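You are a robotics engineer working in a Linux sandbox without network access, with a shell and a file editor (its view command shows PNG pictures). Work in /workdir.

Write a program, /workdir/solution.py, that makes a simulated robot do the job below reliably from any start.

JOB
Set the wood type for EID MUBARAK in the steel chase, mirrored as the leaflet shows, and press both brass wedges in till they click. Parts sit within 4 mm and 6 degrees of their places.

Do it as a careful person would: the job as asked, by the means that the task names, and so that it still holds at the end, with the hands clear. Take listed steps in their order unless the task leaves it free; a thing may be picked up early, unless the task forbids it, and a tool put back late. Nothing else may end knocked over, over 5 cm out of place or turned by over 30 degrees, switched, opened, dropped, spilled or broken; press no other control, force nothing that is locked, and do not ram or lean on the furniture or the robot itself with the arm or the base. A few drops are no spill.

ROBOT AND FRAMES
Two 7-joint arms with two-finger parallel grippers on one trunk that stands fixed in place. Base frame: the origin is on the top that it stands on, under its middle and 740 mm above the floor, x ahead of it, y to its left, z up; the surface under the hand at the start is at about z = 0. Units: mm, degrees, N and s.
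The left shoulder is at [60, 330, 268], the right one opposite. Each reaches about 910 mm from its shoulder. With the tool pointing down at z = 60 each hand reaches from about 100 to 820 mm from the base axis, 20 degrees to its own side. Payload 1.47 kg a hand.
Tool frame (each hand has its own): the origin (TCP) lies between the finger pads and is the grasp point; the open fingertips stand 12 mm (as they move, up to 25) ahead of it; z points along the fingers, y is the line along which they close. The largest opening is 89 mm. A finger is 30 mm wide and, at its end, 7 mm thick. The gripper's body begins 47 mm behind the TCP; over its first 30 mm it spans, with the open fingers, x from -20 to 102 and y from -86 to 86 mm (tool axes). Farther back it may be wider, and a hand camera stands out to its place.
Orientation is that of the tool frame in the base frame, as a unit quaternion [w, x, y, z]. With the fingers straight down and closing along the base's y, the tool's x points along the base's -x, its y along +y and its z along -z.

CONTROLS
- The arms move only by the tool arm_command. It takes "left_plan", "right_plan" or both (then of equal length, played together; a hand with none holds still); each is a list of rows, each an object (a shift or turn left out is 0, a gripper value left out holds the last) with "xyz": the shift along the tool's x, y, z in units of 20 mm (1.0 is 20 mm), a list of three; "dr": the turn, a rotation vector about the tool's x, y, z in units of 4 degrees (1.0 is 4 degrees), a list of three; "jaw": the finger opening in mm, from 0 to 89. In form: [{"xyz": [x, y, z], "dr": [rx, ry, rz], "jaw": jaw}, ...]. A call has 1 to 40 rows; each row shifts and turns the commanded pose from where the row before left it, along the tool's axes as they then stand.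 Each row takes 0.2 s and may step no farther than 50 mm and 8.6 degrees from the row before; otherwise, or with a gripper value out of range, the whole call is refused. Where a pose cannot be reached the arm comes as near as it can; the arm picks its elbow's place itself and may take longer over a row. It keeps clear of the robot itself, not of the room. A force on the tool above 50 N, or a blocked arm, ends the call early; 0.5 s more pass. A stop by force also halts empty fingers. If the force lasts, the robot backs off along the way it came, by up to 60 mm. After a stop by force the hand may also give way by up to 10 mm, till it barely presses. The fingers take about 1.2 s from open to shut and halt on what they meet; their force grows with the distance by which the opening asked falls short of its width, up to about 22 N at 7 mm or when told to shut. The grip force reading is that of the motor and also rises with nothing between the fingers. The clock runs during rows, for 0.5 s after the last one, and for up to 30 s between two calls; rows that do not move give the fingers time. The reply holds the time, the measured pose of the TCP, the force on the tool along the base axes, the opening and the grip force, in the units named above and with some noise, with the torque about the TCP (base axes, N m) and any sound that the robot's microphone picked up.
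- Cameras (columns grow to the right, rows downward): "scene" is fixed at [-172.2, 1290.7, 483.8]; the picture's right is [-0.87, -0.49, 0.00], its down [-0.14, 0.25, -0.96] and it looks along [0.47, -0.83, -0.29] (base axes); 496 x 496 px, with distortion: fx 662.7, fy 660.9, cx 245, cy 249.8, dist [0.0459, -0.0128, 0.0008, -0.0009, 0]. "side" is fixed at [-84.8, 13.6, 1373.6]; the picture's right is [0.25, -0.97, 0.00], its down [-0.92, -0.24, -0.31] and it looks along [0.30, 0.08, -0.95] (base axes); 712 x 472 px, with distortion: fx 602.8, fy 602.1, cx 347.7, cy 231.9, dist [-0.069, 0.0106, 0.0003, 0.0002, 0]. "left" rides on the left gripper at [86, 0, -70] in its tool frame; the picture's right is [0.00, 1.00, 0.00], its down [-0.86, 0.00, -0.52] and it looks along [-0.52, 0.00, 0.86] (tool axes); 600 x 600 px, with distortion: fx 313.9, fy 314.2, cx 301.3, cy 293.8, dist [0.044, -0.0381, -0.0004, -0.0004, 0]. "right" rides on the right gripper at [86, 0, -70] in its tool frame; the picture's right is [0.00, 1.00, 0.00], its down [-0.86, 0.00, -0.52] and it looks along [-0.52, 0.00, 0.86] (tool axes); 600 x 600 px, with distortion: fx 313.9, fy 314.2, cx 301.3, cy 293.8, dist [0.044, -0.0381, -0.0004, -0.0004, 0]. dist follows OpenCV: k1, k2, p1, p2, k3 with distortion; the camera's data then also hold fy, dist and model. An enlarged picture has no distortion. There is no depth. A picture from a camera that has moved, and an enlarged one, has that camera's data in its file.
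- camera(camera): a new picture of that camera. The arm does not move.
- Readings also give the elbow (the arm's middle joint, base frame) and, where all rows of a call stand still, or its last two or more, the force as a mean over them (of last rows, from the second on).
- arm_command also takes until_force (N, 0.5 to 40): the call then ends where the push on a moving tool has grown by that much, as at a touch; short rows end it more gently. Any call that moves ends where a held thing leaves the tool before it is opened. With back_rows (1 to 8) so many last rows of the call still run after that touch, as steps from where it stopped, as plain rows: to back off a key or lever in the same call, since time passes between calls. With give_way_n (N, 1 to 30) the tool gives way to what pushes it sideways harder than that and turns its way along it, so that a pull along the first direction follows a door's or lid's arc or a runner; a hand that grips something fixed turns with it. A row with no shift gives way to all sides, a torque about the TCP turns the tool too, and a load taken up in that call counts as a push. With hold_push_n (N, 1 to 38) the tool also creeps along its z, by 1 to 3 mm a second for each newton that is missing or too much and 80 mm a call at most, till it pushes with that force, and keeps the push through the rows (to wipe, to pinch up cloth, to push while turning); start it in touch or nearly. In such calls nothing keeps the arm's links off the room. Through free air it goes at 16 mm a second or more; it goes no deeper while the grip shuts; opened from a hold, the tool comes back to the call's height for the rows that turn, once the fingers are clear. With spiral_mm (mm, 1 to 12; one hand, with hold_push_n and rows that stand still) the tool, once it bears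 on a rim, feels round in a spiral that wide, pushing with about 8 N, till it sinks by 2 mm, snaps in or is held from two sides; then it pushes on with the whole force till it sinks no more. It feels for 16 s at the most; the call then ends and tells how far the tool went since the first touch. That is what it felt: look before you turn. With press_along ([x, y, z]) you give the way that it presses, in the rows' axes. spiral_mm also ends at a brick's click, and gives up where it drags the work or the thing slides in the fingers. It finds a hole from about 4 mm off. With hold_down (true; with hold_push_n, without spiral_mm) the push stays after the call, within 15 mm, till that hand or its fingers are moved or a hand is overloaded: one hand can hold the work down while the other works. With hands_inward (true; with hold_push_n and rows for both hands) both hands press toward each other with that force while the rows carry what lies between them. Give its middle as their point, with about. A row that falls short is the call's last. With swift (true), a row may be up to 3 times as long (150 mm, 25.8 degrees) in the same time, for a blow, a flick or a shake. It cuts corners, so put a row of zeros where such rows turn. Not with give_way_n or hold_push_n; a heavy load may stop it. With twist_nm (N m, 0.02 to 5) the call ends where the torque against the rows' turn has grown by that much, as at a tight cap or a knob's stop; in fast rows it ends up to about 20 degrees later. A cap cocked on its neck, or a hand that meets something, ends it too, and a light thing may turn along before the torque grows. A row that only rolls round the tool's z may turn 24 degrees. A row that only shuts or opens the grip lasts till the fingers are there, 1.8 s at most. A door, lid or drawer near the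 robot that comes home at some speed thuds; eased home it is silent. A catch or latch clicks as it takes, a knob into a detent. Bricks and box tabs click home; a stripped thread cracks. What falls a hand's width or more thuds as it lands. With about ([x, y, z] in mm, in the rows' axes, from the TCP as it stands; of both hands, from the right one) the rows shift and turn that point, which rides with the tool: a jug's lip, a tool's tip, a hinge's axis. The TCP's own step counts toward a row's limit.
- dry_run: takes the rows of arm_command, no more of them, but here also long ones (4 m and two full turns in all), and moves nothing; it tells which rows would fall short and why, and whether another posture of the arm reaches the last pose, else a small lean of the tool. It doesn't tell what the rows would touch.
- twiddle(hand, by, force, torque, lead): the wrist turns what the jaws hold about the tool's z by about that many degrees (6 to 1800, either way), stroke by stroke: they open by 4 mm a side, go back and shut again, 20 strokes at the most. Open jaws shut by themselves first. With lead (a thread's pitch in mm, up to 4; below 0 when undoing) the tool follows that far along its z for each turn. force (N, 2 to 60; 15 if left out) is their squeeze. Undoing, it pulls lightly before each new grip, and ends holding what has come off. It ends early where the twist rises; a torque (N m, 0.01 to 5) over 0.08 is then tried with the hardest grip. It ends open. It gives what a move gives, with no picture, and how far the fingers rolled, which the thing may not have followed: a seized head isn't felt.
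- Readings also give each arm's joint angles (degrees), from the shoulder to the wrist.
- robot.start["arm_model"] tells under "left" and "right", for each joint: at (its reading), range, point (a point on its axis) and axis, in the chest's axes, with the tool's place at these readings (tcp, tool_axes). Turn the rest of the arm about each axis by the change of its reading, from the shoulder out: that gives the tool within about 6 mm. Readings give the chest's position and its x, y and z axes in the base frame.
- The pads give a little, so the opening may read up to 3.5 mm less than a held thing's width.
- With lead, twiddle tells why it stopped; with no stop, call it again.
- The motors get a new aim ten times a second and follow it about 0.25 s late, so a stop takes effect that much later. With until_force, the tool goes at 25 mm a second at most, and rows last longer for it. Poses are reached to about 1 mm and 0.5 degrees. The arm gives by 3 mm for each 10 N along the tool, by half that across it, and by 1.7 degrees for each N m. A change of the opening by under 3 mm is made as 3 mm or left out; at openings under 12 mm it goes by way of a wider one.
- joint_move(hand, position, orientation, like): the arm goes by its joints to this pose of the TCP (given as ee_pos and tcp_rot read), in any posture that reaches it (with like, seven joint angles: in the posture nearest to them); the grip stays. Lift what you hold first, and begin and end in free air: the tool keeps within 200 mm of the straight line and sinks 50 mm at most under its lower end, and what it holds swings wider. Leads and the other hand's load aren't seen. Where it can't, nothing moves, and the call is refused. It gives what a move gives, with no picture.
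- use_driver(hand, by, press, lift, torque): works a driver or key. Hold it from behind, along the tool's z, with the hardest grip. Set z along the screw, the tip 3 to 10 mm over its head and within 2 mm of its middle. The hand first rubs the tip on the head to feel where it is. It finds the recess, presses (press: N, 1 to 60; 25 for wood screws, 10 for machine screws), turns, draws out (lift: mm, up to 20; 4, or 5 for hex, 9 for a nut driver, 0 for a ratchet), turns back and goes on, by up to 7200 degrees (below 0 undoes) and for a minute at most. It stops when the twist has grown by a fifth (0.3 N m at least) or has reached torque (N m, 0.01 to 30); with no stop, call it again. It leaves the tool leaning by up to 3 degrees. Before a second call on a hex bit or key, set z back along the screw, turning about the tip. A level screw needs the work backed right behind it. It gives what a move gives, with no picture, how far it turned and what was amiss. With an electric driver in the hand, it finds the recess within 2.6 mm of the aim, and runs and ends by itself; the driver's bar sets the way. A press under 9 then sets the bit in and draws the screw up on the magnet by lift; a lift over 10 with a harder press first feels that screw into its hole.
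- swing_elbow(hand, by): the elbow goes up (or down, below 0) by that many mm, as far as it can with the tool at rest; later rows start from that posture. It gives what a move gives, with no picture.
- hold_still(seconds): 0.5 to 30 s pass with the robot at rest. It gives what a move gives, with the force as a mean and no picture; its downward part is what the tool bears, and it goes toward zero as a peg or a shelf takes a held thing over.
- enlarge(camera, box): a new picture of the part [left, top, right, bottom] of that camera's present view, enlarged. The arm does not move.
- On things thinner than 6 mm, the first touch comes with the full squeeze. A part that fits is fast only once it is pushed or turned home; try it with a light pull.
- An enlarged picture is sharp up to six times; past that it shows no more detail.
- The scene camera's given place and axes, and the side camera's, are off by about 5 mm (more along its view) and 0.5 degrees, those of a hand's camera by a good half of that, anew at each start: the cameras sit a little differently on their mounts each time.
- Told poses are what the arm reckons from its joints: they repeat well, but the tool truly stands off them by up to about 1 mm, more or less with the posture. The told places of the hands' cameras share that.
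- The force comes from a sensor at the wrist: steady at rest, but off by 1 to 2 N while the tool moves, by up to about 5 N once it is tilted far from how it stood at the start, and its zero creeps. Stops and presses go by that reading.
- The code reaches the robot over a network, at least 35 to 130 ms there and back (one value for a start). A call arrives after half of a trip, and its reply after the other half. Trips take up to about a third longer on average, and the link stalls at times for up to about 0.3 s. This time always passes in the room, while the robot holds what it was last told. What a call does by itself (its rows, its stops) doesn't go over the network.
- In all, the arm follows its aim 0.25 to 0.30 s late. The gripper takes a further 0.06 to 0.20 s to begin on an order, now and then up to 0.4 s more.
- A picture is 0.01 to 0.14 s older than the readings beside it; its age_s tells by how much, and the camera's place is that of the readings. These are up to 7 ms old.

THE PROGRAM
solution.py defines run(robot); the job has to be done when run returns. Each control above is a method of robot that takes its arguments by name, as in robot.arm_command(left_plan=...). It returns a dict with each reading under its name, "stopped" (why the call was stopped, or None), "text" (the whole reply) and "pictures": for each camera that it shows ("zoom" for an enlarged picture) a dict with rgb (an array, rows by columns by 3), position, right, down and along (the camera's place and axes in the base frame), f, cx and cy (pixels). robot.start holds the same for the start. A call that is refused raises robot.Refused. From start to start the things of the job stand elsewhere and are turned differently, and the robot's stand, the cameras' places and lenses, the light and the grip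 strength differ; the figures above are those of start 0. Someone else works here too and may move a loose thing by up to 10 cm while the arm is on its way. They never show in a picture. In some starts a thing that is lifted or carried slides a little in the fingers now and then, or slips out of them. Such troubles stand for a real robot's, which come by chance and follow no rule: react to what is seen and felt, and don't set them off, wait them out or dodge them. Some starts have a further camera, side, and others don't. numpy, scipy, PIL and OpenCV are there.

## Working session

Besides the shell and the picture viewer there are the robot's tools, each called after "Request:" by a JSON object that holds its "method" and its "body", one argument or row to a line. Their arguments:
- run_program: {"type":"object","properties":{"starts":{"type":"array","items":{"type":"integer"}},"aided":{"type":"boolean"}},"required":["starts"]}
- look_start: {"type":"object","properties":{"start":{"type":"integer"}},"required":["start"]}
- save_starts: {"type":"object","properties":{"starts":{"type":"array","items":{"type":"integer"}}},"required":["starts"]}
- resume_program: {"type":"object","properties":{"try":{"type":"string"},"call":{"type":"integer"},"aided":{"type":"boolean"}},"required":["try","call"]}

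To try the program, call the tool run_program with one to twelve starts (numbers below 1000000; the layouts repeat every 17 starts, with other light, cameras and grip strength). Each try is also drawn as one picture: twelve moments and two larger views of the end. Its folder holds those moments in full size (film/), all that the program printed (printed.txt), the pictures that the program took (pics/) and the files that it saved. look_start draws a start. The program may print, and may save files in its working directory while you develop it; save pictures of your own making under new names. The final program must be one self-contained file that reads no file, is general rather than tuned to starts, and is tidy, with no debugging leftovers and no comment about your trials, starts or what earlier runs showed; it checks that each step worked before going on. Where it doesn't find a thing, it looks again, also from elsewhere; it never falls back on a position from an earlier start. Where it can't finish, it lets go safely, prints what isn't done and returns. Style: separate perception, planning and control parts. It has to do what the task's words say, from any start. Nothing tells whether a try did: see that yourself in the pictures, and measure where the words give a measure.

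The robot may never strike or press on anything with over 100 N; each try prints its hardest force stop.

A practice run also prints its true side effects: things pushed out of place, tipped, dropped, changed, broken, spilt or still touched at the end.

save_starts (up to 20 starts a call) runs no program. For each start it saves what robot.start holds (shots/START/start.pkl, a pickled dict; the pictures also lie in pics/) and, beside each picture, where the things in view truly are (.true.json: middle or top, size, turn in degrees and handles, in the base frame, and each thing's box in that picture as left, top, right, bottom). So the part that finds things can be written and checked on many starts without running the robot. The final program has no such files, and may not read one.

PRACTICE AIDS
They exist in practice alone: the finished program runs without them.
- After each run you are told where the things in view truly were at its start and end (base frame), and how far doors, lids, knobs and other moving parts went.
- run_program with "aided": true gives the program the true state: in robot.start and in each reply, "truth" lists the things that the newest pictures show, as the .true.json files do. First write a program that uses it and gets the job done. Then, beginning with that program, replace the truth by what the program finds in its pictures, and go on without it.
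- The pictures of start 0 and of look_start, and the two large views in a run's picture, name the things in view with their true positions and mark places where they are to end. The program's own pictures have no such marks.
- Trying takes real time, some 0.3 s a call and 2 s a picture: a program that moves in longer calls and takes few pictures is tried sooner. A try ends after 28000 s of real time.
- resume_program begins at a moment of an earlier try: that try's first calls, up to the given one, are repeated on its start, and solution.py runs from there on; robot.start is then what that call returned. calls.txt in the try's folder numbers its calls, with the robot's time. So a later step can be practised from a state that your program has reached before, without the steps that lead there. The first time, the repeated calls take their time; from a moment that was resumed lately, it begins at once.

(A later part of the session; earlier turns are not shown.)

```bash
        options.append((kind, fit([picture], SHAPES[kind], guess, FREE, 4.0, blockers)))
    kind, found = max(options, key=lambda option: merit(option[1]))
    if share(found) < 0.8 or found.seen < 0.7 * len(SHAPES[kind].signs) or not -14 < lowest(kind, found.pose) < 32:
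        return None
    if kind == "I" and not stands_alone(picture, found.pose):
        return None
    return kind, found._replace(pose=star_upright(picture, found.pose, blockers)) if kind == "star" else found


def wedge_fits(pictures, place, blockers):
    """Free fits of a wedge near a place, from all the ways that it may lie, the best first."""
    guesses = [flat(*place, yaw) @ lying for lying, turns in
               ((turn(Y, -90), 360), (np.eye(4), 180), (turn(Y, 180), 180), (turn(X, 90), 360))
               for yaw in range(0, turns, 30)]
    fits = sorted((fit(pictures, SHAPES["wedge"], guess, (30, 30, 5, 15, 15, 30), 6.0, blockers) for guess in guesses),
                  key=lambda found: found.error)
    turned_over = [fit(pictures, SHAPES["wedge"], fits[0].pose @ turn(Y, angle), FREE, 2.5, blockers) for angle in (0, 180)]
    return sorted(fits + turned_over, key=lambda found: found.error)
'''
open('src/11_finding.py','w').write(s)
s=open('src/10_perception.py').read()
s=s.replace('''def woodiness(rgb):''','''def redness(rgb):
    return (rgb[..., 0] - rgb[..., 1]) / (rgb[..., 0] + rgb[..., 1] + 12)


def woodiness(rgb):''')
open('src/10_perception.py','w').write(s)
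s=open('src/22_steps.py').read()
a=s.index('def level(pose, axis)'); b=s.index('class Planner')
s=s[:a]+s[b:]
s=s.replace("[max((s * axis for axis in np.eye(3) for s in (1, -1)), key=lambda a: part.pose[2, :3] @ a)]","[upper_axis(part.pose)]")
open('src/22_steps.py','w').write(s)
s=open('src/20_arm.py').read()
a=s.index('def dot(a, b)'); b=s.index('def swings_for')
blk=s[a:b]; s=s[:a]+s[b:]; open('src/20_arm.py','w').write(s)
s=open('src/00_head.py').read()
s=s.replace('def pose_of(',blk+'def pose_of(',1); open('src/00_head.py','w').write(s)
E
cat > src/12_scene.py <<'E'


# ---- What is known of the scene ----

SHARP = 0.75


class Part:
    """A block or a wedge. Of a wedge it may not be sure yet which end is the tapered one."""

    def __init__(self, kind, pose, sure=True):
        self.kind, self.pose, self.sure = kind, pose, sure
        self.slot = None
        self.held = False


class Scene:
    def __init__(self):
        self.leaflet = self.chase = None
        self.boards, self.parts = [], []
        self.table_points = []

    def boxes(self, without=None):
        boxes = [body(part.kind, part.pose) for part in self.parts if part is not without and not part.held]
        boxes += [Box(board @ shift(z=BOARD_HALF[2]), BOARD_HALF) for board in self.boards]
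        return boxes + ([] if self.chase is None else [Box(self.chase @ shift(z=CHASE_HALF[2]), CHASE_HALF)])

    def blockers(self, without=None):
        return [Box(part.pose, HALF[part.kind] + 0.3 * part.held - 0.2) for part in self.parts if part is not without]

    def loose(self, kind):
        return [part for part in self.parts if part.kind == kind and part.slot is None]

    def in_slot(self, slot):
        return next((part for part in self.parts if part.slot is slot), None)

    def is_complete(self):
        kinds = [part.kind for part in self.parts]
        return self.chase is not None and all(kinds.count(kind) >= [s.kind for s in SLOTS].count(kind) for kind in HALF)

    def open_table(self):
        """The cells of the table's plane that are neither under the leaflet nor behind the wall."""
        x, y, _ = np.moveaxis(apply(inverse(self.leaflet), TABLE), -1, 0)
        return (y < WALL_BEHIND_LEAFLET) & ~((np.abs(x) < LEAFLET_SIZE[0] / 2) & (y > 0))

    def is_on_table(self, places):
        """Whether places lie between things that were seen standing on the table."""
        points = np.array(self.table_points + [corner[:2] for box in self.boxes() for corner in corners(box)])
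        return Delaunay(points).find_simplex(places[:, :2]) >= 0

    def over_chase(self, places, rim=0.0):
        if self.chase is None:
            return np.zeros(np.shape(places)[:-1], bool)
        return (np.abs(apply(inverse(self.chase), places)[..., :2]) < CHASE_HALF[:2] + rim).all(-1)

    def floors(self, place):
        floors = (0.0, 2 * BOARD_HALF[2])
        if self.over_chase(place, -10):
            return CHASE_FLOOR, CHASE_TOP
        return floors + (CHASE_TOP,) if self.over_chase(place, 10) else floors

    def well_seen(self, picture, balls, steepest=50.0):
        """The cells of the table over which a picture would show a part well; the balls hide some."""
        rays = TABLE + 20 * Z - picture.eye
        seen = self.open_table() & (np.linalg.norm(rays[..., :2], axis=-1) < -rays[..., 2] * np.tan(np.radians(steepest)))
        for offset in (20 * X, -20 * X, 20 * Y, -20 * Y):
            seen[seen] = picture.sees(TABLE[seen] + 20 * Z + offset, [body(p.kind, p.pose) for p in self.parts if p.held])
        ways, centres = unit(rays[seen]), balls[:, :3] - picture.eye
        along = np.clip(ways @ centres.T, 0, np.linalg.norm(rays[seen], axis=1)[:, None])
        seen[seen] = (np.sum(centres ** 2, 1) - 2 * along * (ways @ centres.T) + along ** 2 > (0.85 * balls[:, 3]) ** 2).all(1)
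        return seen

    def follow_chase(self, picture, search=False):
        """Finds the chase anew in a picture, with what lies in it; tells whether it did."""
        pose = None
        if self.chase is not None:
            found = fit([picture], SHAPES["chase"], self.chase, NEAR_LEVEL, 5.0, self.blockers())
            pose = found.pose if is_chase(found) else None
        if pose is None and search:
            pose = find_chase(picture, self.open_table(), [body(p.kind, p.pose) for p in self.parts if p.held])
        if pose is None:
            return False
        for part in self.parts:
            if self.over_chase(part.pose[:3, 3]) and not part.held:
                part.pose = pose @ inverse(self.chase) @ part.pose
        self.chase = pose
        return True

    def follow_part(self, picture, part):
        """Finds a part anew, near where it was thought to be; tells whether it did."""
        blockers = self.blockers(part)
        guesses = [part.pose, shift(*part.pose[:3, 3]) @ level(part.pose, upper_axis(part.pose))]
        fits = [fit([picture], SHAPES[part.kind], guess, (10, 10, 4, 8, 8, 10), 5.0, blockers) for guess in guesses]
        found = settle([picture], part.kind, max(fits, key=merit), self.floors(part.pose[:3, 3]), blockers)
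        if share(found) < (0.65 if part.kind == "wedge" else 0.8) or angle_between(found.pose, part.pose) > 32:
            return False
        part.pose = found.pose
        return True

    def unknown_spots(self, picture, mask):
        """Places in a picture that look like a part where none is known: whether of brass, and where."""
        if not mask.any():
            return []
        spots = [(True, place) for _, place in spot_brass(picture, mask)]
        spots += [(False, place) for score, place in spot_type(picture, mask) if score > 0.7 or not self.over_chase(place, 8)]
        known = [part for part in self.parts if not part.held]
        return [(brass, place) for brass, place in spots
                if all(box_distance(body(part.kind, part.pose), place - 8 * Z * (not brass)) > 5 for part in known)]

    def identify(self, picture, brass, place):
        """Adds the part that a picture shows at a spot, if it shows one."""
        blockers = self.blockers()
        named = ("wedge", wedge_fits([picture], place, blockers)[0]) if brass else identify_type(picture, place, blockers)
        if named is None:
            return
        kind, found = named
        found = settle([picture], kind, found, self.floors(found.pose[:3, 3]), blockers)
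        if share(found) > (0.55 if brass else 0.75) and all(distance(p.pose, found.pose) > 11 for p in self.parts):
            self.parts.append(Part(kind, found.pose, sure=not brass))
            self.table_points.append(found.pose[:2, 3])

    def take_in(self, picture, mask):
        """Brings the loose parts over the masked cells up to date with a sharp picture."""
        for part in list(self.parts):
            place = part.pose[:3, 3]
            if part.slot is None and not part.held and mask[cells_of(place)] and picture.pixel_size(place) < SHARP:
                if not self.follow_part(picture, part):
                    self.parts.remove(part)
        for brass, place in self.unknown_spots(picture, mask)[:6]:
            if picture.pixel_size(place) < SHARP:
                self.identify(picture, brass, place)

    def find_taper(self, picture, wedge):
        """Settles how a wedge lies, from a picture along its length."""
        blockers = self.blockers(wedge)
        best, *others = wedge_fits([picture], wedge.pose[:3, 3], blockers)
        rival = min((found.error for found in others if found.pose[:3, 2] @ best.pose[:3, 2] < 0.7), default=np.inf)
        found = settle([picture], "wedge", best, self.floors(best.pose[:3, 3]), blockers)
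        if share(found) > 0.6:
            wedge.pose, wedge.sure = found.pose, rival > 1.1 * best.error + 0.015

    def follow_held(self, picture, part, tool):
        """Finds how a held part sits in the fingers; tells whether it did."""
        spread = (2, 0.5, 1.5, 0.7, 3, 0.7) if part.kind == "wedge" else (5, 0.5, 3, 0.7, 8, 1.5)
        found = max((fit([picture], SHAPES[part.kind], part.pose, spread, reach, axes=tool[:3, :3]) for reach in (2.5, 7.0)),
                    key=merit)
        if share(found) < 0.65:
            return False
        part.pose = found.pose
        return True

    def misfit(self, part, slot):
        """How far a part is from its place: its shift in the chase's axes, and the angle."""
        goal = self.chase @ slot.pose
        turns = (0, 180) if part.kind in ("I", "wedge") else (0,)
        return (apply(inverse(goal), part.pose[:3, 3]), min(angle_between(goal @ turn(Z, a), part.pose) for a in turns))
E
cat > src/30_control.py <<'E'


# ======================================================================================
# Control
# ======================================================================================

class Hands:
    """The two arms with their grippers and cameras. Moves give the reason for a stop, or None."""

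    def __init__(self, robot):
        self.robot = robot
        self.postures, self.sounds = {}, []
        self.note(robot.start)
        self.aims = {side: self.tool(side) for side in SIDES}
        self.lenses = {side: robot.start["pictures"][side] for side in SIDES}
        self.told_mounts = {side: inverse(self.tool(side)) @ Picture.told_pose(self.lenses[side]) for side in SIDES}
        self.mounts = dict(self.told_mounts)

    def note(self, reply):
        self.reply = reply
        self.postures.update({side: np.array(reply[side + "_joint angles"]) for side in SIDES})
        if reply.get("heard"):
            self.sounds.append(str(reply["heard"]))
        return reply.get("stopped")

    def tool(self, side):
        quaternion = np.roll(self.reply[side + "_tcp_rot"], -1)
        return pose_of(self.reply[side + "_ee_pos"], Rotation.from_quat(quaternion).as_matrix())

    def opening(self, side):
        return self.reply[side + "_opening"]

    def holds(self, side, width):
        return -4.5 < self.opening(side) - width < 2.5

    def calibrate(self, side, shots):
        """Finds the camera's true place on its hand from the open fingers in its pictures."""
        pictures = [Picture(shot, self.told_mounts[side]) for shot in shots]
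        found = fit(pictures, finger_rims(), np.eye(4), (4, 4, 4, 0.02, 0.02, 0.02), 6.0)
        if share(found) > 0.7:
            self.mounts[side] = shift(*-found.pose[:3, 3]) @ self.told_mounts[side]
        return share(found) > 0.7

    def shoot(self, camera):
        reply = self.robot.camera(camera=camera)
        self.note(reply)
        return reply["pictures"][camera]

    def as_picture(self, side, shot):
        tool = Picture.told_pose(shot) @ inverse(self.told_mounts[side])
        return Picture(shot, tool @ self.mounts[side], hand_boxes(tool, self.opening(side)))

    def picture(self, side, middle=None, radius=None):
        """A picture from a hand's camera: all that it sees, or enlarged to this radius round a point."""
        if middle is None:
            return self.as_picture(side, self.shoot(side))
        view = Picture(self.lenses[side], self.tool(side) @ self.mounts[side])
        half = int(np.clip(radius / view.pixel_size(middle), 50, view.size.min() / 2))
        column, row = np.clip(view.project(middle), half, view.size - half).astype(int).tolist()
        reply = self.robot.enlarge(camera=side, box=[column - half, row - half, column + half, row + half])
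        self.note(reply)
        return self.as_picture(side, reply["pictures"]["zoom"])

    def tool_in(self, side, picture):
        return picture.pose @ inverse(self.mounts[side])

    def rows(self, side, poses):
        rows, last = [], self.aims[side]
        for pose in poses:
            for stage in between(last, pose, 45):
                change, last = inverse(last) @ stage, stage
                rows.append({"xyz": (change[:3, 3] / 20).tolist(), "dr": (turn_vector(change) / 4).tolist()})
        return rows

    def can_follow(self, side, poses):
        reply = self.robot.dry_run(**{side + "_plan": self.rows(side, poses)[:40]})
        return not any("fall short" in key for key in reply)

    def follow(self, side, poses, jaw=None, until_force=None):
        rows = self.rows(side, poses)
        if jaw is not None:
            rows[0]["jaw"] = float(jaw)
        options = {} if until_force is None else {"until_force": until_force}
        stop = None
        while rows and not stop:
            stop = self.note(self.robot.arm_command(**{side + "_plan": rows[:40]}, **options))
            rows = rows[40:]
        tool = self.tool(side)
        if stop or distance(tool, poses[-1]) > 3 or angle_between(tool, poses[-1]) > 2.5:
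            self.aims[side] = tool
            return stop or "fell short"
        self.aims[side] = poses[-1]
        return None

    def joint_move(self, side, pose, posture):
        quaternion = np.roll(Rotation.from_matrix(pose[:3, :3]).as_quat(), 1)
        try:
            stop = self.note(self.robot.joint_move(hand=side, position=pose[:3, 3].tolist(),
                                                   orientation=quaternion.tolist(), like=posture.tolist()))
        except self.robot.Refused:
            return "refused"
        arrived = not stop and distance(self.tool(side), pose) < 3
        self.aims[side] = pose if arrived else self.tool(side)
        return None if arrived else stop or "fell short"

    def set_jaw(self, side, opening):
        return self.note(self.robot.arm_command(**{side + "_plan": [{"jaw": float(np.clip(opening, 0, FULL_OPENING))}]}))
E
cat > src/40_job.py <<'E'


# ======================================================================================
# The job
# ======================================================================================

TOUCH_FORCE, PRESS_FORCES = 6.0, (30.0, 39.0)
RELEASE_ROOM, CLEAR_HEIGHT = 8.0, 64.0


class CannotFinish(Exception):
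    pass


class Job:
    def __init__(self, robot):
        self.start = robot.start
        self.hands = Hands(robot)
        self.scene = Scene()
        self.planner = Planner(robot.start, self.scene, self.hands.postures)
        self.clicked = []

    # ---- Getting about ----

    def travel(self, side, posture, pose=None, load=None):
        """Takes an arm to a posture by joint moves; tells whether it got there."""
        arm, avoid = self.planner.arms[side], []
        for _ in range(5):
            space = self.planner.space(side, self.hands.opening(side), load=load)
            route = space.joint_route(self.hands.postures[side], posture, avoid)
            if route is None:
                return False
            for via in route:
                before, last = self.hands.postures[side], np.array_equal(via, posture)
                stop = self.hands.joint_move(side, pose if last and pose is not None else arm.forward(via)[0], via)
                if stop == "refused":
                    avoid.append(np.array([before, via]))
                    break
                if stop or last:
                    return not stop
                if np.abs(self.hands.postures[side] - via).max() > 10:
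                    break
        return False

    def park(self, side):
        return self.planner.is_parked(side) or any(self.travel(side, posture) for posture in self.planner.parking(side)[:2])

    def reach(self, side, posture, pose):
        """Brings an empty hand to a pose, with the other arm out of its way."""
        self.park(SIDES[1 - SIDES.index(side)])
        if np.abs(self.hands.postures[side] - posture).max() < 20:
            poses = between(self.hands.aims[side], pose)
            if self.planner.space(side, self.hands.opening(side)).hand_slack(poses).min() > 3:
                if not self.hands.follow(side, poses):
                    return True
        return self.travel(side, posture, pose)

    def reach_any(self, poses, costs=None, sides=SIDES):
        """Brings a hand to one of the poses; gives its side and the pose's index, or None."""
        for side, posture, k in self.planner.look(poses, sides, costs)[:4]:
            if self.reach(side, posture, poses[k]):
                return side, k
        return None

    def carry(self, side, part, above, put):
        """Takes a held part to the pose above its place, level where the arm can."""
        hands, width = self.hands, self.hands.opening(side)
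        load = body(part.kind, inverse(hands.aims[side]) @ part.pose)
        space = self.planner.space(side, width, load=load)
        cost, poses = space.level_route(hands.postures[side], hands.aims[side], above, between(above, put))
        if cost < 20 and hands.can_follow(side, [*poses, put]):
            arrived = not hands.follow(side, poses)
        else:
            higher = shift(z=25) @ above
            _, postures, costs = space.stances(put, between(put, higher))
            costs = costs + self.planner.effort(side, postures)
            arrived = not hands.follow(side, lift_of(hands.aims[side], 25)) and any(
                hands.holds(side, width) and self.travel(side, postures[k], higher, load) for k in np.argsort(costs)[:3])
            arrived = arrived and not hands.follow(side, [above])
        part.pose = hands.aims[side] @ load.pose
        return arrived

    # ---- Looking ----

    def well_seen(self, picture, steepest=50.0):
        balls = [np.vstack([arm.column, arm.balls(self.hands.postures[side])]) for side, arm in self.planner.arms.items()]
        balls += [b for side in SIDES for b in [placed_balls(self.hands.tool(side), BODY_BALLS)]
                  if np.linalg.norm(b[:, :3] - picture.eye, axis=1).min() > 30]
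        return self.scene.well_seen(picture, np.vstack([MAST_BALLS, *balls]), steepest)

    def inspect(self, side, place, radius=85.0):
        """Takes a sharp picture round a place and brings the scene up to date with it."""
        picture = self.hands.picture(side, place, radius)
        self.scene.follow_chase(picture)
        self.scene.take_in(picture, self.well_seen(picture, 62))
        return picture

    def scan(self, side, picture, most=8):
        """Looks closer at all that may be an unknown part in a wide picture; gives the cells that it covers."""
        mask = self.well_seen(picture)
        self.scene.follow_chase(picture, search=True)
        looked_at = []
        for _ in range(most):
            spots = [place for _, place in self.scene.unknown_spots(picture, mask)
                     if all(np.linalg.norm(place - other) > 35 for other in looked_at)]
            if not spots:
                break
            count = len(self.scene.parts)
            looked_at.append(spots[0])
            self.inspect(side, spots[0])
            if len(self.scene.parts) == count and len(looked_at) > 1 and most > 3:
                most = 0
                break
        return mask

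    def search(self, unseen, found, height, pictures=None):
        """Looks over the table from a height, where most is unseen, until something is found."""
        unseen, tried = unseen.copy(), []
        enough = 0.015 * unseen.sum()
        while not found() and unseen.sum() > enough and len(tried) < 12:
            poses, costs = survey_poses(unseen, height, self.hands.mounts["left"], tried)
            choice = self.reach_any(poses, costs) if poses else None
            if choice is None:
                break
            tried.append(poses[choice[1]])
            picture = self.hands.picture(choice[0])
            unseen[self.scan(choice[0], picture)] = 0
            if pictures is not None:
                pictures.append(picture)
        return found()

    def likely_cells(self, near=None):
        """Weights for where on the table to look first: round a place, else before the leaflet."""
        reach = np.min([np.linalg.norm((TABLE - arm.shoulder)[..., :2], axis=-1) for arm in self.planner.arms.values()], 0)
        cells = self.scene.open_table() & (reach > 75) & (reach < 800) & (np.linalg.norm(TABLE, axis=-1) > 80)
        if near is not None:
            return cells * (np.linalg.norm((TABLE - near)[..., :2], axis=-1) < 150) * 1.0
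        x, y, _ = np.moveaxis(apply(inverse(self.scene.leaflet), TABLE), -1, 0)
        return cells * (TABLE[..., 0] > 60) * (np.abs(x) < 470) * (y > -470) * (y < 130) * 1.0

    def find_leaflet(self):
        """Calibrates the hands' cameras and finds the leaflet, raising and tilting the hands if need be."""
        hands, shots = self.hands, self.start["pictures"]
        fixed = [Picture(shot) for name, shot in shots.items() if name not in SIDES]
        taken = {side: [shots[side]] for side in SIDES}
        pictures = []
        for tilt, yaw in ((0, 0), (22, 0), (0, 35), (0, -70)):
            for side in SIDES:
                if tilt or yaw:
                    aim = hands.aims[side]
                    hands.follow(side, [shift(z=2 * tilt) @ shift(*aim[:3, 3]) @ turn(Z, yaw) @ pose_of(axes=aim[:3, :3]) @ turn(Y, -tilt)])
                    taken[side].append(hands.shoot(side))
                hands.calibrate(side, taken[side])
                pictures.append(hands.as_picture(side, taken[side][-1]))
            self.scene.leaflet = find_leaflet(fixed + pictures)
            if self.scene.leaflet is not None:
                return pictures
        raise CannotFinish("the leaflet was not found")

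    def survey(self):
        scene = self.scene
        pictures = self.find_leaflet()
        unseen = self.likely_cells()
        for side, picture in zip(SIDES, pictures[-2:]):
            unseen[self.scan(side, picture)] = 0
        self.search(unseen, lambda: False, 370, pictures)
        self.find(lambda: scene.chase is not None, "the chase")
        pose, matches = refine_leaflet(pictures, scene.leaflet)
        if matches.max() > 0.5:
            scene.leaflet = pose
        scene.boards = find_boards(pictures, scene.open_table() & ~scene.over_chase(TABLE, 4))

    def find(self, found, name, near=None):
        """Searches near a place first, then all over the table and from lower down."""
        if near is not None and self.search(self.likely_cells(near), found, 260):
            return
        for height in (330, 250):
            if self.search(self.likely_cells(), found, height):
                return
        raise CannotFinish(name + " was not found")

    def study_wedge(self, wedge):
        """Looks along a wedge's length until it is sure which end is the tapered one."""
        tried = []
        while not wedge.sure and len(tried) < 3 and wedge in self.scene.parts:
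            poses, costs = end_views(wedge.pose, self.hands.mounts["left"], tried)
            choice = self.reach_any(poses, costs)
            if choice is None:
                return
            tried.append(poses[choice[1]])
            picture = self.inspect(choice[0], wedge.pose[:3, 3], 55)
            if wedge in self.scene.parts:
                self.scene.find_taper(picture, wedge)

    # ---- Moving a part ----

    def pick(self, part, step):
        """Looks at a part from above it, grips and lifts it. Gives None when it holds it, else what was amiss."""
        hands, side, grasp = self.hands, step.side, step.grasp
        expected = part.pose
        if not self.reach(side, step.posture, approach_of(expected @ grasp.pose)[-1]):
            return "unreachable"
        self.inspect(side, expected[:3, 3])
        if part not in self.scene.parts or distance(part.pose, expected) > 9 or angle_between(part.pose, expected) > 9:
            return "elsewhere"
        pick = part.pose @ grasp.pose
        way_in = approach_of(pick)[::-1][1:].tolist() + [pick]
        way_in = np.array(way_in)
        if self.planner.space(side, grasp.opening, part).hand_slack(way_in).min() < -0.8:
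            return "elsewhere"
        if not hands.can_follow(side, [*way_in, *lift_of(pick)]):
            return "unreachable"
        if abs(hands.opening(side) - grasp.opening) > 2:
            hands.set_jaw(side, grasp.opening)
        hands.follow(side, way_in, until_force=TOUCH_FORCE)
        if distance(hands.tool(side), pick) < 2.5:
            hands.set_jaw(side, grasp.width - 10)
            if hands.holds(side, grasp.width):
                part.pose, part.held = hands.aims[side] @ inverse(grasp.pose), True
                hands.follow(side, lift_of(hands.aims[side], self.lift_height(part)))
                part.pose = hands.aims[side] @ inverse(grasp.pose)
                return None
            hands.set_jaw(side, grasp.opening)
        hands.follow(side, approach_of(hands.aims[side]))
        return "missed"

    def lift_height(self, part):
        return max(LIFT + CHASE_FLOOR - lowest(part.kind, part.pose), 20)

    def put(self, part, step, slot):
        """Takes a held part to the step's goal and lowers it there; tells whether it stands there."""
        hands, scene, side = self.hands, self.scene, step.side
        in_hand, misses = inverse(step.grasp.pose), 0
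        goal_in_chase = inverse(scene.chase) @ step.goal

        def poses():
            goal = scene.chase @ goal_in_chase if step.final else step.goal
            entry = entry_of(part.kind, goal) if step.final else goal
            return shift(z=LIFT) @ entry @ inverse(in_hand), entry @ inverse(in_hand), goal @ inverse(in_hand)

        for _ in range(6):
            above, entry, home = poses()
            if not hands.holds(side, step.grasp.width) or not self.carry(side, part, above, entry):
                return False
            picture = hands.picture(side)
            tool = hands.tool_in(side, picture)
            part.pose = tool @ in_hand
            if scene.follow_held(picture, part, tool):
                in_hand = inverse(tool) @ part.pose
            part.pose = hands.aims[side] @ in_hand
            if step.final and not scene.follow_chase(picture, search=True) and not self.find_chase_holding(side, part):
                return False
            above, entry, home = poses()
            if distance(above, hands.aims[side]) > 10 or angle_between(above, hands.aims[side]) > 12:
                continue
            sink = 1.5 if not step.final else -1.2 if part.kind == "wedge" else -0.3
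            bottom = shift(z=-sink) @ entry
            hands.follow(side, [shift(z=LIFT - 8) @ entry, *between(shift(z=LIFT - 8) @ entry, bottom, 5)], until_force=TOUCH_FORCE)
            part.pose = hands.aims[side] @ in_hand
            if not hands.holds(side, step.grasp.width):
                return False
            if hands.tool(side)[2, 3] - entry[2, 3] < (4.5 if part.kind == "wedge" else 2.5):
                if step.final and part.kind != "wedge":
                    slid = shift(*(home - entry)[:3, 3] * (1 + 0.3 / SIDE_GAP)) @ bottom
                    hands.follow(side, between(hands.aims[side], slid, 1.5), until_force=TOUCH_FORCE)
                    part.pose = hands.aims[side] @ in_hand
                return True
            misses += 1
            hands.follow(side, [shift(z=above[2, 3] - hands.aims[side][2, 3]) @ hands.aims[side]])
            part.pose = hands.aims[side] @ in_hand
        return False

    def find_chase_holding(self, side, part):
        """Looks for the chase from higher up, with a part in the hand."""
        hands = self.hands
        in_hand = inverse(hands.aims[side]) @ part.pose
        for _ in range(2):
            higher = lift_of(hands.aims[side], 90)
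            if not self.planner.space(side).can_follow(hands.postures[side], higher) or hands.follow(side, higher):
                return False
            part.pose = hands.aims[side] @ in_hand
            if self.scene.follow_chase(hands.picture(side), search=True):
                return True
        return False

    def put_aside(self, part, step):
        """Lowers a held part onto a free spot, as it hangs."""
        hands, side = self.hands, step.side
        in_hand = inverse(hands.aims[side]) @ part.pose
        up = upper_axis(part.pose)
        for spot in self.planner.spots(part):
            put = shift(*spot[:2], np.abs(up) @ HALF[part.kind]) @ level(part.pose, up) @ inverse(in_hand)
            if not hands.holds(side, step.grasp.width):
                return
            if self.planner.space(side, step.grasp.opening).hand_slack(put[None])[0] > 0:
                if self.carry(side, part, shift(z=LIFT) @ put, put):
                    hands.follow(side, between(hands.aims[side], shift(z=-1.5) @ put, 5), until_force=TOUCH_FORCE)
                    part.pose = hands.aims[side] @ in_hand
                    return

    def take_step(self, part, step, slot):
        """Carries out a step and looks at where the part is then. Gives what was amiss, or None."""
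        hands, scene, side = self.hands, self.scene, step.side
        amiss = self.pick(part, step)
        if amiss:
            return amiss
        if not self.put(part, step, slot):
            amiss = "unreachable"
            self.put_aside(part, step)
        part.held = False
        if not hands.holds(side, step.grasp.width):
            scene.parts.remove(part)
            amiss = "lost"
        hands.set_jaw(side, step.grasp.width + RELEASE_ROOM)
        hands.follow(side, lift_of(hands.aims[side], CLEAR_HEIGHT))
        self.inspect(side, part.pose[:3, 3] * (1, 1, 0) + 15 * Z, 110)
        return amiss

    # ---- Filling the chase ----

    def sits(self, part, slot):
        offset, angle = self.scene.misfit(part, slot)
        allowed = (2.5, 2.0, 4.0) if part.kind == "wedge" else (1.3, 2.0, 2.0)
        return bool(np.all(np.abs(offset) < allowed)) and angle < 4.5

    def fill(self, slot):
        """Brings a part of the slot's kind into it."""
        scene, refused, last_seen = self.scene, [], None
        for _ in range(14):
            if not scene.loose(slot.kind):
                self.find(lambda: bool(scene.loose(slot.kind)), "the " + slot.kind, last_seen)
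            goal = scene.chase @ slot.pose
            part = min(scene.loose(slot.kind), key=lambda loose: distance(loose.pose, goal))
            last_seen = part.pose[:3, 3]
            if self.sits(part, slot):
                part.slot = slot
                return
            if not part.sure:
                self.study_wedge(part)
                if part not in scene.parts:
                    continue
            step = self.planner.next_step(part, goal, refused)
            if step is None:
                break
            if self.take_step(part, step, slot) == "unreachable":
                refused.append(step.key)
            last_seen = part.pose[:3, 3]
        raise CannotFinish("the " + slot.kind + " could not be set")

    def press(self, slot):
        """Presses a wedge home with the shut fingertips until it clicks."""
        hands, wedge = self.hands, self.scene.in_slot(slot)
        for force in PRESS_FORCES:
            side, pose = self.planner.pressing(wedge) or (None, None)
            if side is None:
                break
            posture, touch = pose
            hands.set_jaw(side, 0)
            if not self.reach(side, posture, lift_of(touch, CLEAR_HEIGHT)[-1]):
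                continue
            heard = len(hands.sounds)
            near = shift(z=5) @ touch
            if not hands.follow(side, between(hands.aims[side], near), until_force=TOUCH_FORCE):
                hands.follow(side, between(near, shift(z=-4 - 0.3 * force) @ touch, 1), until_force=force)
            hands.follow(side, [lift_of(touch, CLEAR_HEIGHT)[-1]], jaw=47)
            if any(word in sound for sound in hands.sounds[heard:] for word in ("snap", "click")):
                self.clicked.append(slot)
                return
        raise CannotFinish("a wedge did not click")

    def run(self):
        self.survey()
        for slot in SLOTS:
            self.fill(slot)
            if slot.kind == "wedge":
                self.press(slot)

    def report(self):
        missing = [slot.kind for slot in SLOTS if self.scene.in_slot(slot) is None]
        return "not set: %s; wedges that clicked: %d of %d" % (", ".join(missing) or "nothing", len(self.clicked), len(LINES))


def run(robot):
    job = Job(robot)
    try:
        job.run()
        print("Done: the type is set and both wedges have clicked.")
    except CannotFinish as reason:
        print("Not finished, as %s (%s)." % (reason, job.report()))
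E
cat >> src/22_steps.py <<'E'

    def pressing(self, wedge):
        """The side, and the posture above and the pose at which shut fingertips touch a wedge's top; or None."""
        top = apply(wedge.pose, HALF["wedge"] * Z)
        options = []
        for side, flip, lean in itertools.product(SIDES, (0, 180), (0, 10, -10, 28, -28)):
            axes = flat(0, 0, 0, yaw_of(self.scene.chase)) @ turn(Y, lean) @ turn(Z, flip) @ DOWNWARD
            edge = turn(Z, flip)[:3, :3] @ X * FINGER_HALF_WIDTH * (1 if lean >= 0 else -1)
            aside = apply(turn(Z, yaw_of(self.scene.chase)), X * (0 if lean else HALF["wedge"][0] - 2.5))
            touch = shift(*top + aside) @ axes @ shift(edge[0], 0, -tip_reach(0))
            space = self.space(side, 0, wedge, beside_parked=True)
            if space.hand_slack(touch[None])[0] > -0.5:
                _, postures, costs = space.stances(touch, lift_of(touch, CLEAR_HEIGHT))
                costs = costs + self.effort(side, postures) + (lean / 5) ** 2
                options += [(cost, side, (posture, touch)) for cost, posture in zip(costs, postures)]
        return min(options, key=lambda option: option[0])[1:] if options else None


def looking(eye, heading, slant, mount):
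    """The tool pose that puts a hand's camera at the eye, looking down with a slant toward a heading."""
    axes = turn(Z, heading) @ DOWNWARD @ turn(Y, np.degrees(np.arctan2(-mount[0, 2], mount[2, 2])) - slant)
    return shift(*eye) @ axes @ shift(*-mount[:3, 3])


def survey_poses(unseen, height, mount, tried):
    """Tool poses from which a hand's camera sees much that is unseen, and costs for seeing less."""
    offsets = grid(*[np.arange(-50, 51) * TABLE_STEP] * 2, [0])[:, :, 0]
    options = []
    for heading in range(0, 360, 45):
        ahead, aside, _ = np.moveaxis(apply(turn(Z, -heading), offsets), -1, 0) / (height - 20)
        view = (ahead > -0.38) & (ahead < 0.55) & (np.abs(aside) < 0.72 + 0.25 * ahead)
        gains = cv2.filter2D(unseen.astype(np.float32), -1, view.astype(np.float32), borderType=cv2.BORDER_CONSTANT)
        options += [(gain, place, heading) for gain, place in zip(gains[::11, ::11].ravel(), TABLE[::11, ::11].reshape(-1, 3))]
    options = sorted((option for option in options if option[0] > 0.01 * unseen.sum() + 1), key=lambda option: -option[0])
    options = options[:30] + options[30:300:9]
    poses = [(looking(place + height * Z, heading, 17, mount), 16 * (1 - gain / options[0][0])) for gain, place, heading in options]
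    poses = [(pose, cost) for pose, cost in poses
             if all(distance(pose, old) > 100 or angle_between(pose, old) > 60 for old in tried)]
    return [pose for pose, _ in poses], [cost for _, cost in poses]


def end_views(pose, mount, tried):
    """Tool poses from which a hand's camera sees a wedge's tapered profile, and costs for seeing it less well."""
    length = np.degrees(np.arctan2(pose[1, 1], pose[0, 1]))
    views = []
    for end, askew, (slant, cost), roll in itertools.product((0, 180), (0, 25, -25), ((38, 0), (28, 1)), (0, 90, -90)):
        heading = length + end + askew
        sight = apply(turn(Z, heading) @ turn(Y, -slant), -Z)
        tool = looking(pose[:3, 3] - 215 * sight, heading + roll, 20 if roll else slant + 6, mount)
        if all(distance(tool, old) > 70 for old in tried):
            views.append((tool, cost + abs(askew) / 12 + abs(roll) / 45))
    return [tool for tool, _ in views], [cost for _, cost in views]
E
sed -i 's/^HOVER, LIFT, SIDE_GAP = 72.0, 44.0, 3.5/HOVER, LIFT, CLEAR_HEIGHT, SIDE_GAP = 72.0, 44.0, 64.0, 3.5/' src/22_steps.py
sed -i 's/^RELEASE_ROOM, CLEAR_HEIGHT = 8.0, 64.0/RELEASE_ROOM = 8.0/' src/40_job.py; cd dev; python3 -c "import common"
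```

```text
(no output)
```

```bash
cd /workdir && wc -l src/*.py dev/*.py && cat src/00_head.py
```

```text
   170 src/00_head.py
   247 src/10_perception.py
   281 src/11_finding.py
   156 src/12_scene.py
   167 src/20_arm.py
   157 src/21_space.py
   242 src/22_steps.py
   107 src/30_control.py
   389 src/40_job.py
    67 dev/base.py
    32 dev/common.py
    54 dev/glyphs.py
    18 dev/k1.py
    14 dev/k2.py
    24 dev/kin.py
    23 dev/leaf.py
     5 dev/mk.py
     9 dev/mont.py
    22 dev/p1.py
    21 dev/p2.py
    30 dev/p3.py
    10 dev/p4.py
    33 dev/p5.py
    22 dev/plan.py
    22 dev/t1.py
    35 dev/t2.py
    43 dev/t3.py
    51 dev/t4.py
  2451 total
"""Sets the mirrored wood type for EID MUBARAK in the chase and locks both lines with the wedges.

The file has five parts: the shapes of the things, perception, planning, control and the job.
Units are mm, degrees, N and s. A pose is a 4 x 4 matrix, in the base frame unless said otherwise.
"""
import copy
import heapq
import itertools
from collections import namedtuple

import cv2
import numpy as np
from scipy.spatial import Delaunay
from scipy.spatial.transform import Rotation

# ======================================================================================
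# Geometry, and the shapes of the things
# ======================================================================================

X, Y, Z = np.eye(3)
Box = namedtuple("Box", "pose half")


def unit(v):
    return v / np.maximum(np.linalg.norm(v, axis=-1, keepdims=True), 1e-9)


def dot(a, b):
    return np.sum(a * b, -1)


def swing(axis, a, b):
    """The angle about an axis that takes a to b."""
    return np.degrees(np.arctan2(dot(axis, np.cross(a, b)), dot(a, b) - dot(a, axis) * dot(b, axis)))


def pose_of(place=(0, 0, 0), axes=np.eye(3)):
    pose = np.eye(4)
    pose[:3, :3], pose[:3, 3] = axes, place
    return pose


def shift(x=0.0, y=0.0, z=0.0):
    return pose_of((x, y, z))


def turn(axis, angle):
    return pose_of(axes=Rotation.from_rotvec(np.multiply(axis, angle), degrees=True).as_matrix())


def flat(x, y, z, yaw):
    return shift(x, y, z) @ turn(Z, yaw)


def inverse(pose):
    return pose_of(-pose[:3, :3].T @ pose[:3, 3], pose[:3, :3].T)


def apply(pose, points):
    return np.asarray(points) @ pose[:3, :3].T + pose[:3, 3]


def turn_vector(axes):
    return Rotation.from_matrix(axes[..., :3, :3]).as_rotvec(degrees=True)


def distance(a, b):
    return float(np.linalg.norm(a[:3, 3] - b[:3, 3]))


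def angle_between(a, b):
    return float(np.linalg.norm(turn_vector(a[:3, :3].T @ b[:3, :3])))


def yaw_of(pose):
    return float(np.degrees(np.arctan2(pose[1, 0], pose[0, 0])))


def grid(*axes):
    return np.stack(np.meshgrid(*axes, indexing="ij"), -1).astype(float)


def corners(box):
    return apply(box.pose, grid(*[(-1, 1)] * 3).reshape(-1, 3) * box.half)


def box_distance(box, points):
    """Distance of points from a box; below zero inside it."""
    over = np.abs((points - box.pose[:3, 3]) @ box.pose[:3, :3]) - box.half
    return np.linalg.norm(np.maximum(over, 0), axis=-1) + np.minimum(over.max(-1), 0)


def rectangle(half_x, half_y, y=0.0):
    return [(half_x, y - half_y), (half_x, y + half_y), (-half_x, y + half_y), (-half_x, y - half_y)]


def arc(x, radius, start, end):
    return [(x + radius * np.cos(a), radius * np.sin(a)) for a in np.radians(np.linspace(start, end, 21))]


def mirror_x(half):
    return half + [(-x, y) for x, y in half[::-1] if x]


def mirror_y(half):
    return half + [(x, -y) for x, y in half[::-1] if y]


# The raised faces of the type as they are to be seen from above: an outline, then its holes.
GLYPHS = {
    "crescent": [arc(-1.8, 14.6, -129, 129) + arc(-8.1, 11.6, 104, -104)[1:-1]],
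    "star": [mirror_x([(0, 13.9), (4.2, 4.2), (14.7, 3.1), (6.8, -3.8), (9.1, -14.1), (0, -8.7)])],
    "E": [[(-9.5, 15), (9.5, 15), (9.5, -15), (-9.5, -15), (-9.5, -9.8), (4.3, -9.8), (4.3, -2), (-5.3, -2),
           (-5.3, 3.2), (4.3, 3.2), (4.3, 9.8), (-9.5, 9.8)]],
    "I": [rectangle(2.6, 15)],
    "D": [mirror_y([(11.5, 15), (-1.3, 15), (-5.3, 13.8), (-8.8, 10.2), (-10.9, 5.3), (-11.5, 0)]),
          mirror_y([(6.3, 9.8), (-0.3, 9.8), (-2.3, 9.3), (-4.4, 7.2), (-5.7, 4), (-6.3, 0)])],
    "M": [mirror_x([(0, -1.3), (10.9, 15), (16, 15), (16, -15), (10.8, -15), (10.8, 5), (0, -10.9)])],
    "U": [mirror_x([(0, -9.8), (3.2, -9), (5, -7.7), (6.5, -5.7), (7.1, -3.2), (7.1, 15), (12.3, 15),
                    (12.3, -3.9), (11.4, -8.1), (8.5, -12), (4.7, -14.2), (0, -15)])],
    "B": [[(10.7, 15), (1, 15), (-2.6, 14.4), (-5.8, 12.6), (-8.1, 9.8), (-8.8, 6.1), (-8.1, 3.3), (-6.9, 1.5),
           (-8.1, 0.4), (-10.2, -2.8), (-10.7, -6.1), (-10, -9.5), (-7.6, -12.5), (-4.2, -14.4), (0.4, -15),
           (10.7, -15)],
          [(5.5, -1.9), (5.5, -9.8), (-0.4, -9.8), (-2.8, -9.3), (-5.1, -7.2), (-5.4, -5.5), (-4, -3), (-0.8, -1.8)],
          [(5.5, 9.8), (5.5, 3.4), (1.3, 3.3), (-2.3, 4.5), (-3.4, 6.4), (-2.1, 8.8), (1.3, 9.8)]],
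    "A": [mirror_x([(3.1, 15), (13.5, -13), (13.5, -15), (8.7, -15), (6.1, -8.6)]), mirror_x([(0, 8), (4.2, -3.3)])],
    "R": [[(11.3, 15), (-0.1, 15), (-3.5, 14.4), (-6.8, 12.6), (-9.2, 9.7), (-10.2, 5.6), (-9.4, 2.4), (-6.9, -0.9),
           (-3.8, -3.1), (-11.2, -12.6), (-11.2, -15), (-6.3, -15), (2.7, -3.5), (6, -3.5), (6, -15), (11.3, -15)],
          [(6, 9.8), (6, 1.8), (0.2, 1.8), (-2.4, 2.5), (-4.6, 4.7), (-4.8, 6.1), (-3.4, 8.5), (0.2, 9.8)]],
    "K": [[(-11.6, 15), (-12.7, 13.5), (-0.8, 1.9), (-12.7, -12.5), (-12.7, -15), (-7.7, -15), (3.3, -2.1),
           (7.6, -5.9), (7.6, -15), (12.8, -15), (12.8, 15), (7.6, 15), (7.6, 1.8), (-6.7, 15)]],
}
RELIEF = 2.0
WIDTHS = {"crescent": 31.0, "E": 22.0, "I": 13.0, "D": 26.0, "star": 33.0, "M": 34.7, "U": 27.5, "B": 24.5,
          "A": 30.0, "R": 25.0, "K": 28.4, "wedge": 15.0}
HALF = {kind: np.array([width / 2, 17.0, 10.5 if kind == "wedge" else 11.5]) for kind, width in WIDTHS.items()}
WEDGE_CORNERS = np.array([(side * x, y, z) for side in (-1, 1) for y in (-17, 17)
                          for x, z in ((7.5, 10.5), (7.5, -3.5), (5.5, -10.5))])

# The chase's frame lies on the table under its middle; x runs along the lines, toward their beginning.
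CHASE_HALF = np.array([130.0, 68.0, 7.5])
CHASE_BED = (118.6, 56.3)
CHASE_FLOOR, CHASE_TOP = 5.0, 15.0
SLOT_HALF_WIDTH, CHAMFER = 17.6, 1.0
Line = namedtuple("Line", "y half_length kinds")
LINES = (Line(28.0, 71.1, ("crescent", "E", "I", "D", "star", "wedge")),
         Line(-28.0, 109.2, ("M", "U", "B", "A", "R", "A", "K", "wedge")))

Slot = namedtuple("Slot", "kind line pose")


def slots_of(line):
    """The places of a line's parts in the chase's frame, from its beginning on."""
    widths = np.array([WIDTHS[kind] for kind in line.kinds])
    gap = (2 * line.half_length - widths.sum()) / (len(widths) + 1)
    middles = line.half_length - np.cumsum(widths + gap) + widths / 2
    return [Slot(kind, line, shift(x, line.y, CHASE_FLOOR + HALF[kind][2])) for kind, x in zip(line.kinds, middles)]


SLOTS = [slot for line in LINES for slot in slots_of(line)]

BOARD_HALF = np.array([130.0, 67.5, 4.0])

# The leaflet's frame lies at the middle of its foot; the sheet leans back toward y.
LEAFLET_SIZE, LEAFLET_LEAN = (420.0, 310.0), 30.0
# Its print: left, right, bottom, top, and the brightness against the paper's.
LEAFLET_PRINT = ((-185, 185, 282, 300, 0.65), (-188, -82, 196, 245, 0.3), (-58, 62, 22, 88, 0.3),
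                 (75, 195, 19, 83, 0.3), (-66, 50, 192, 238, 0.55), (78, 200, 190, 238, 0.55),
                 (-172, -67, 98, 146, 0.55), (-66, 32, 110, 163, 0.55), (82, 188, 107, 162, 0.55),
                 (-150, -67, 15, 82, 0.55))
```

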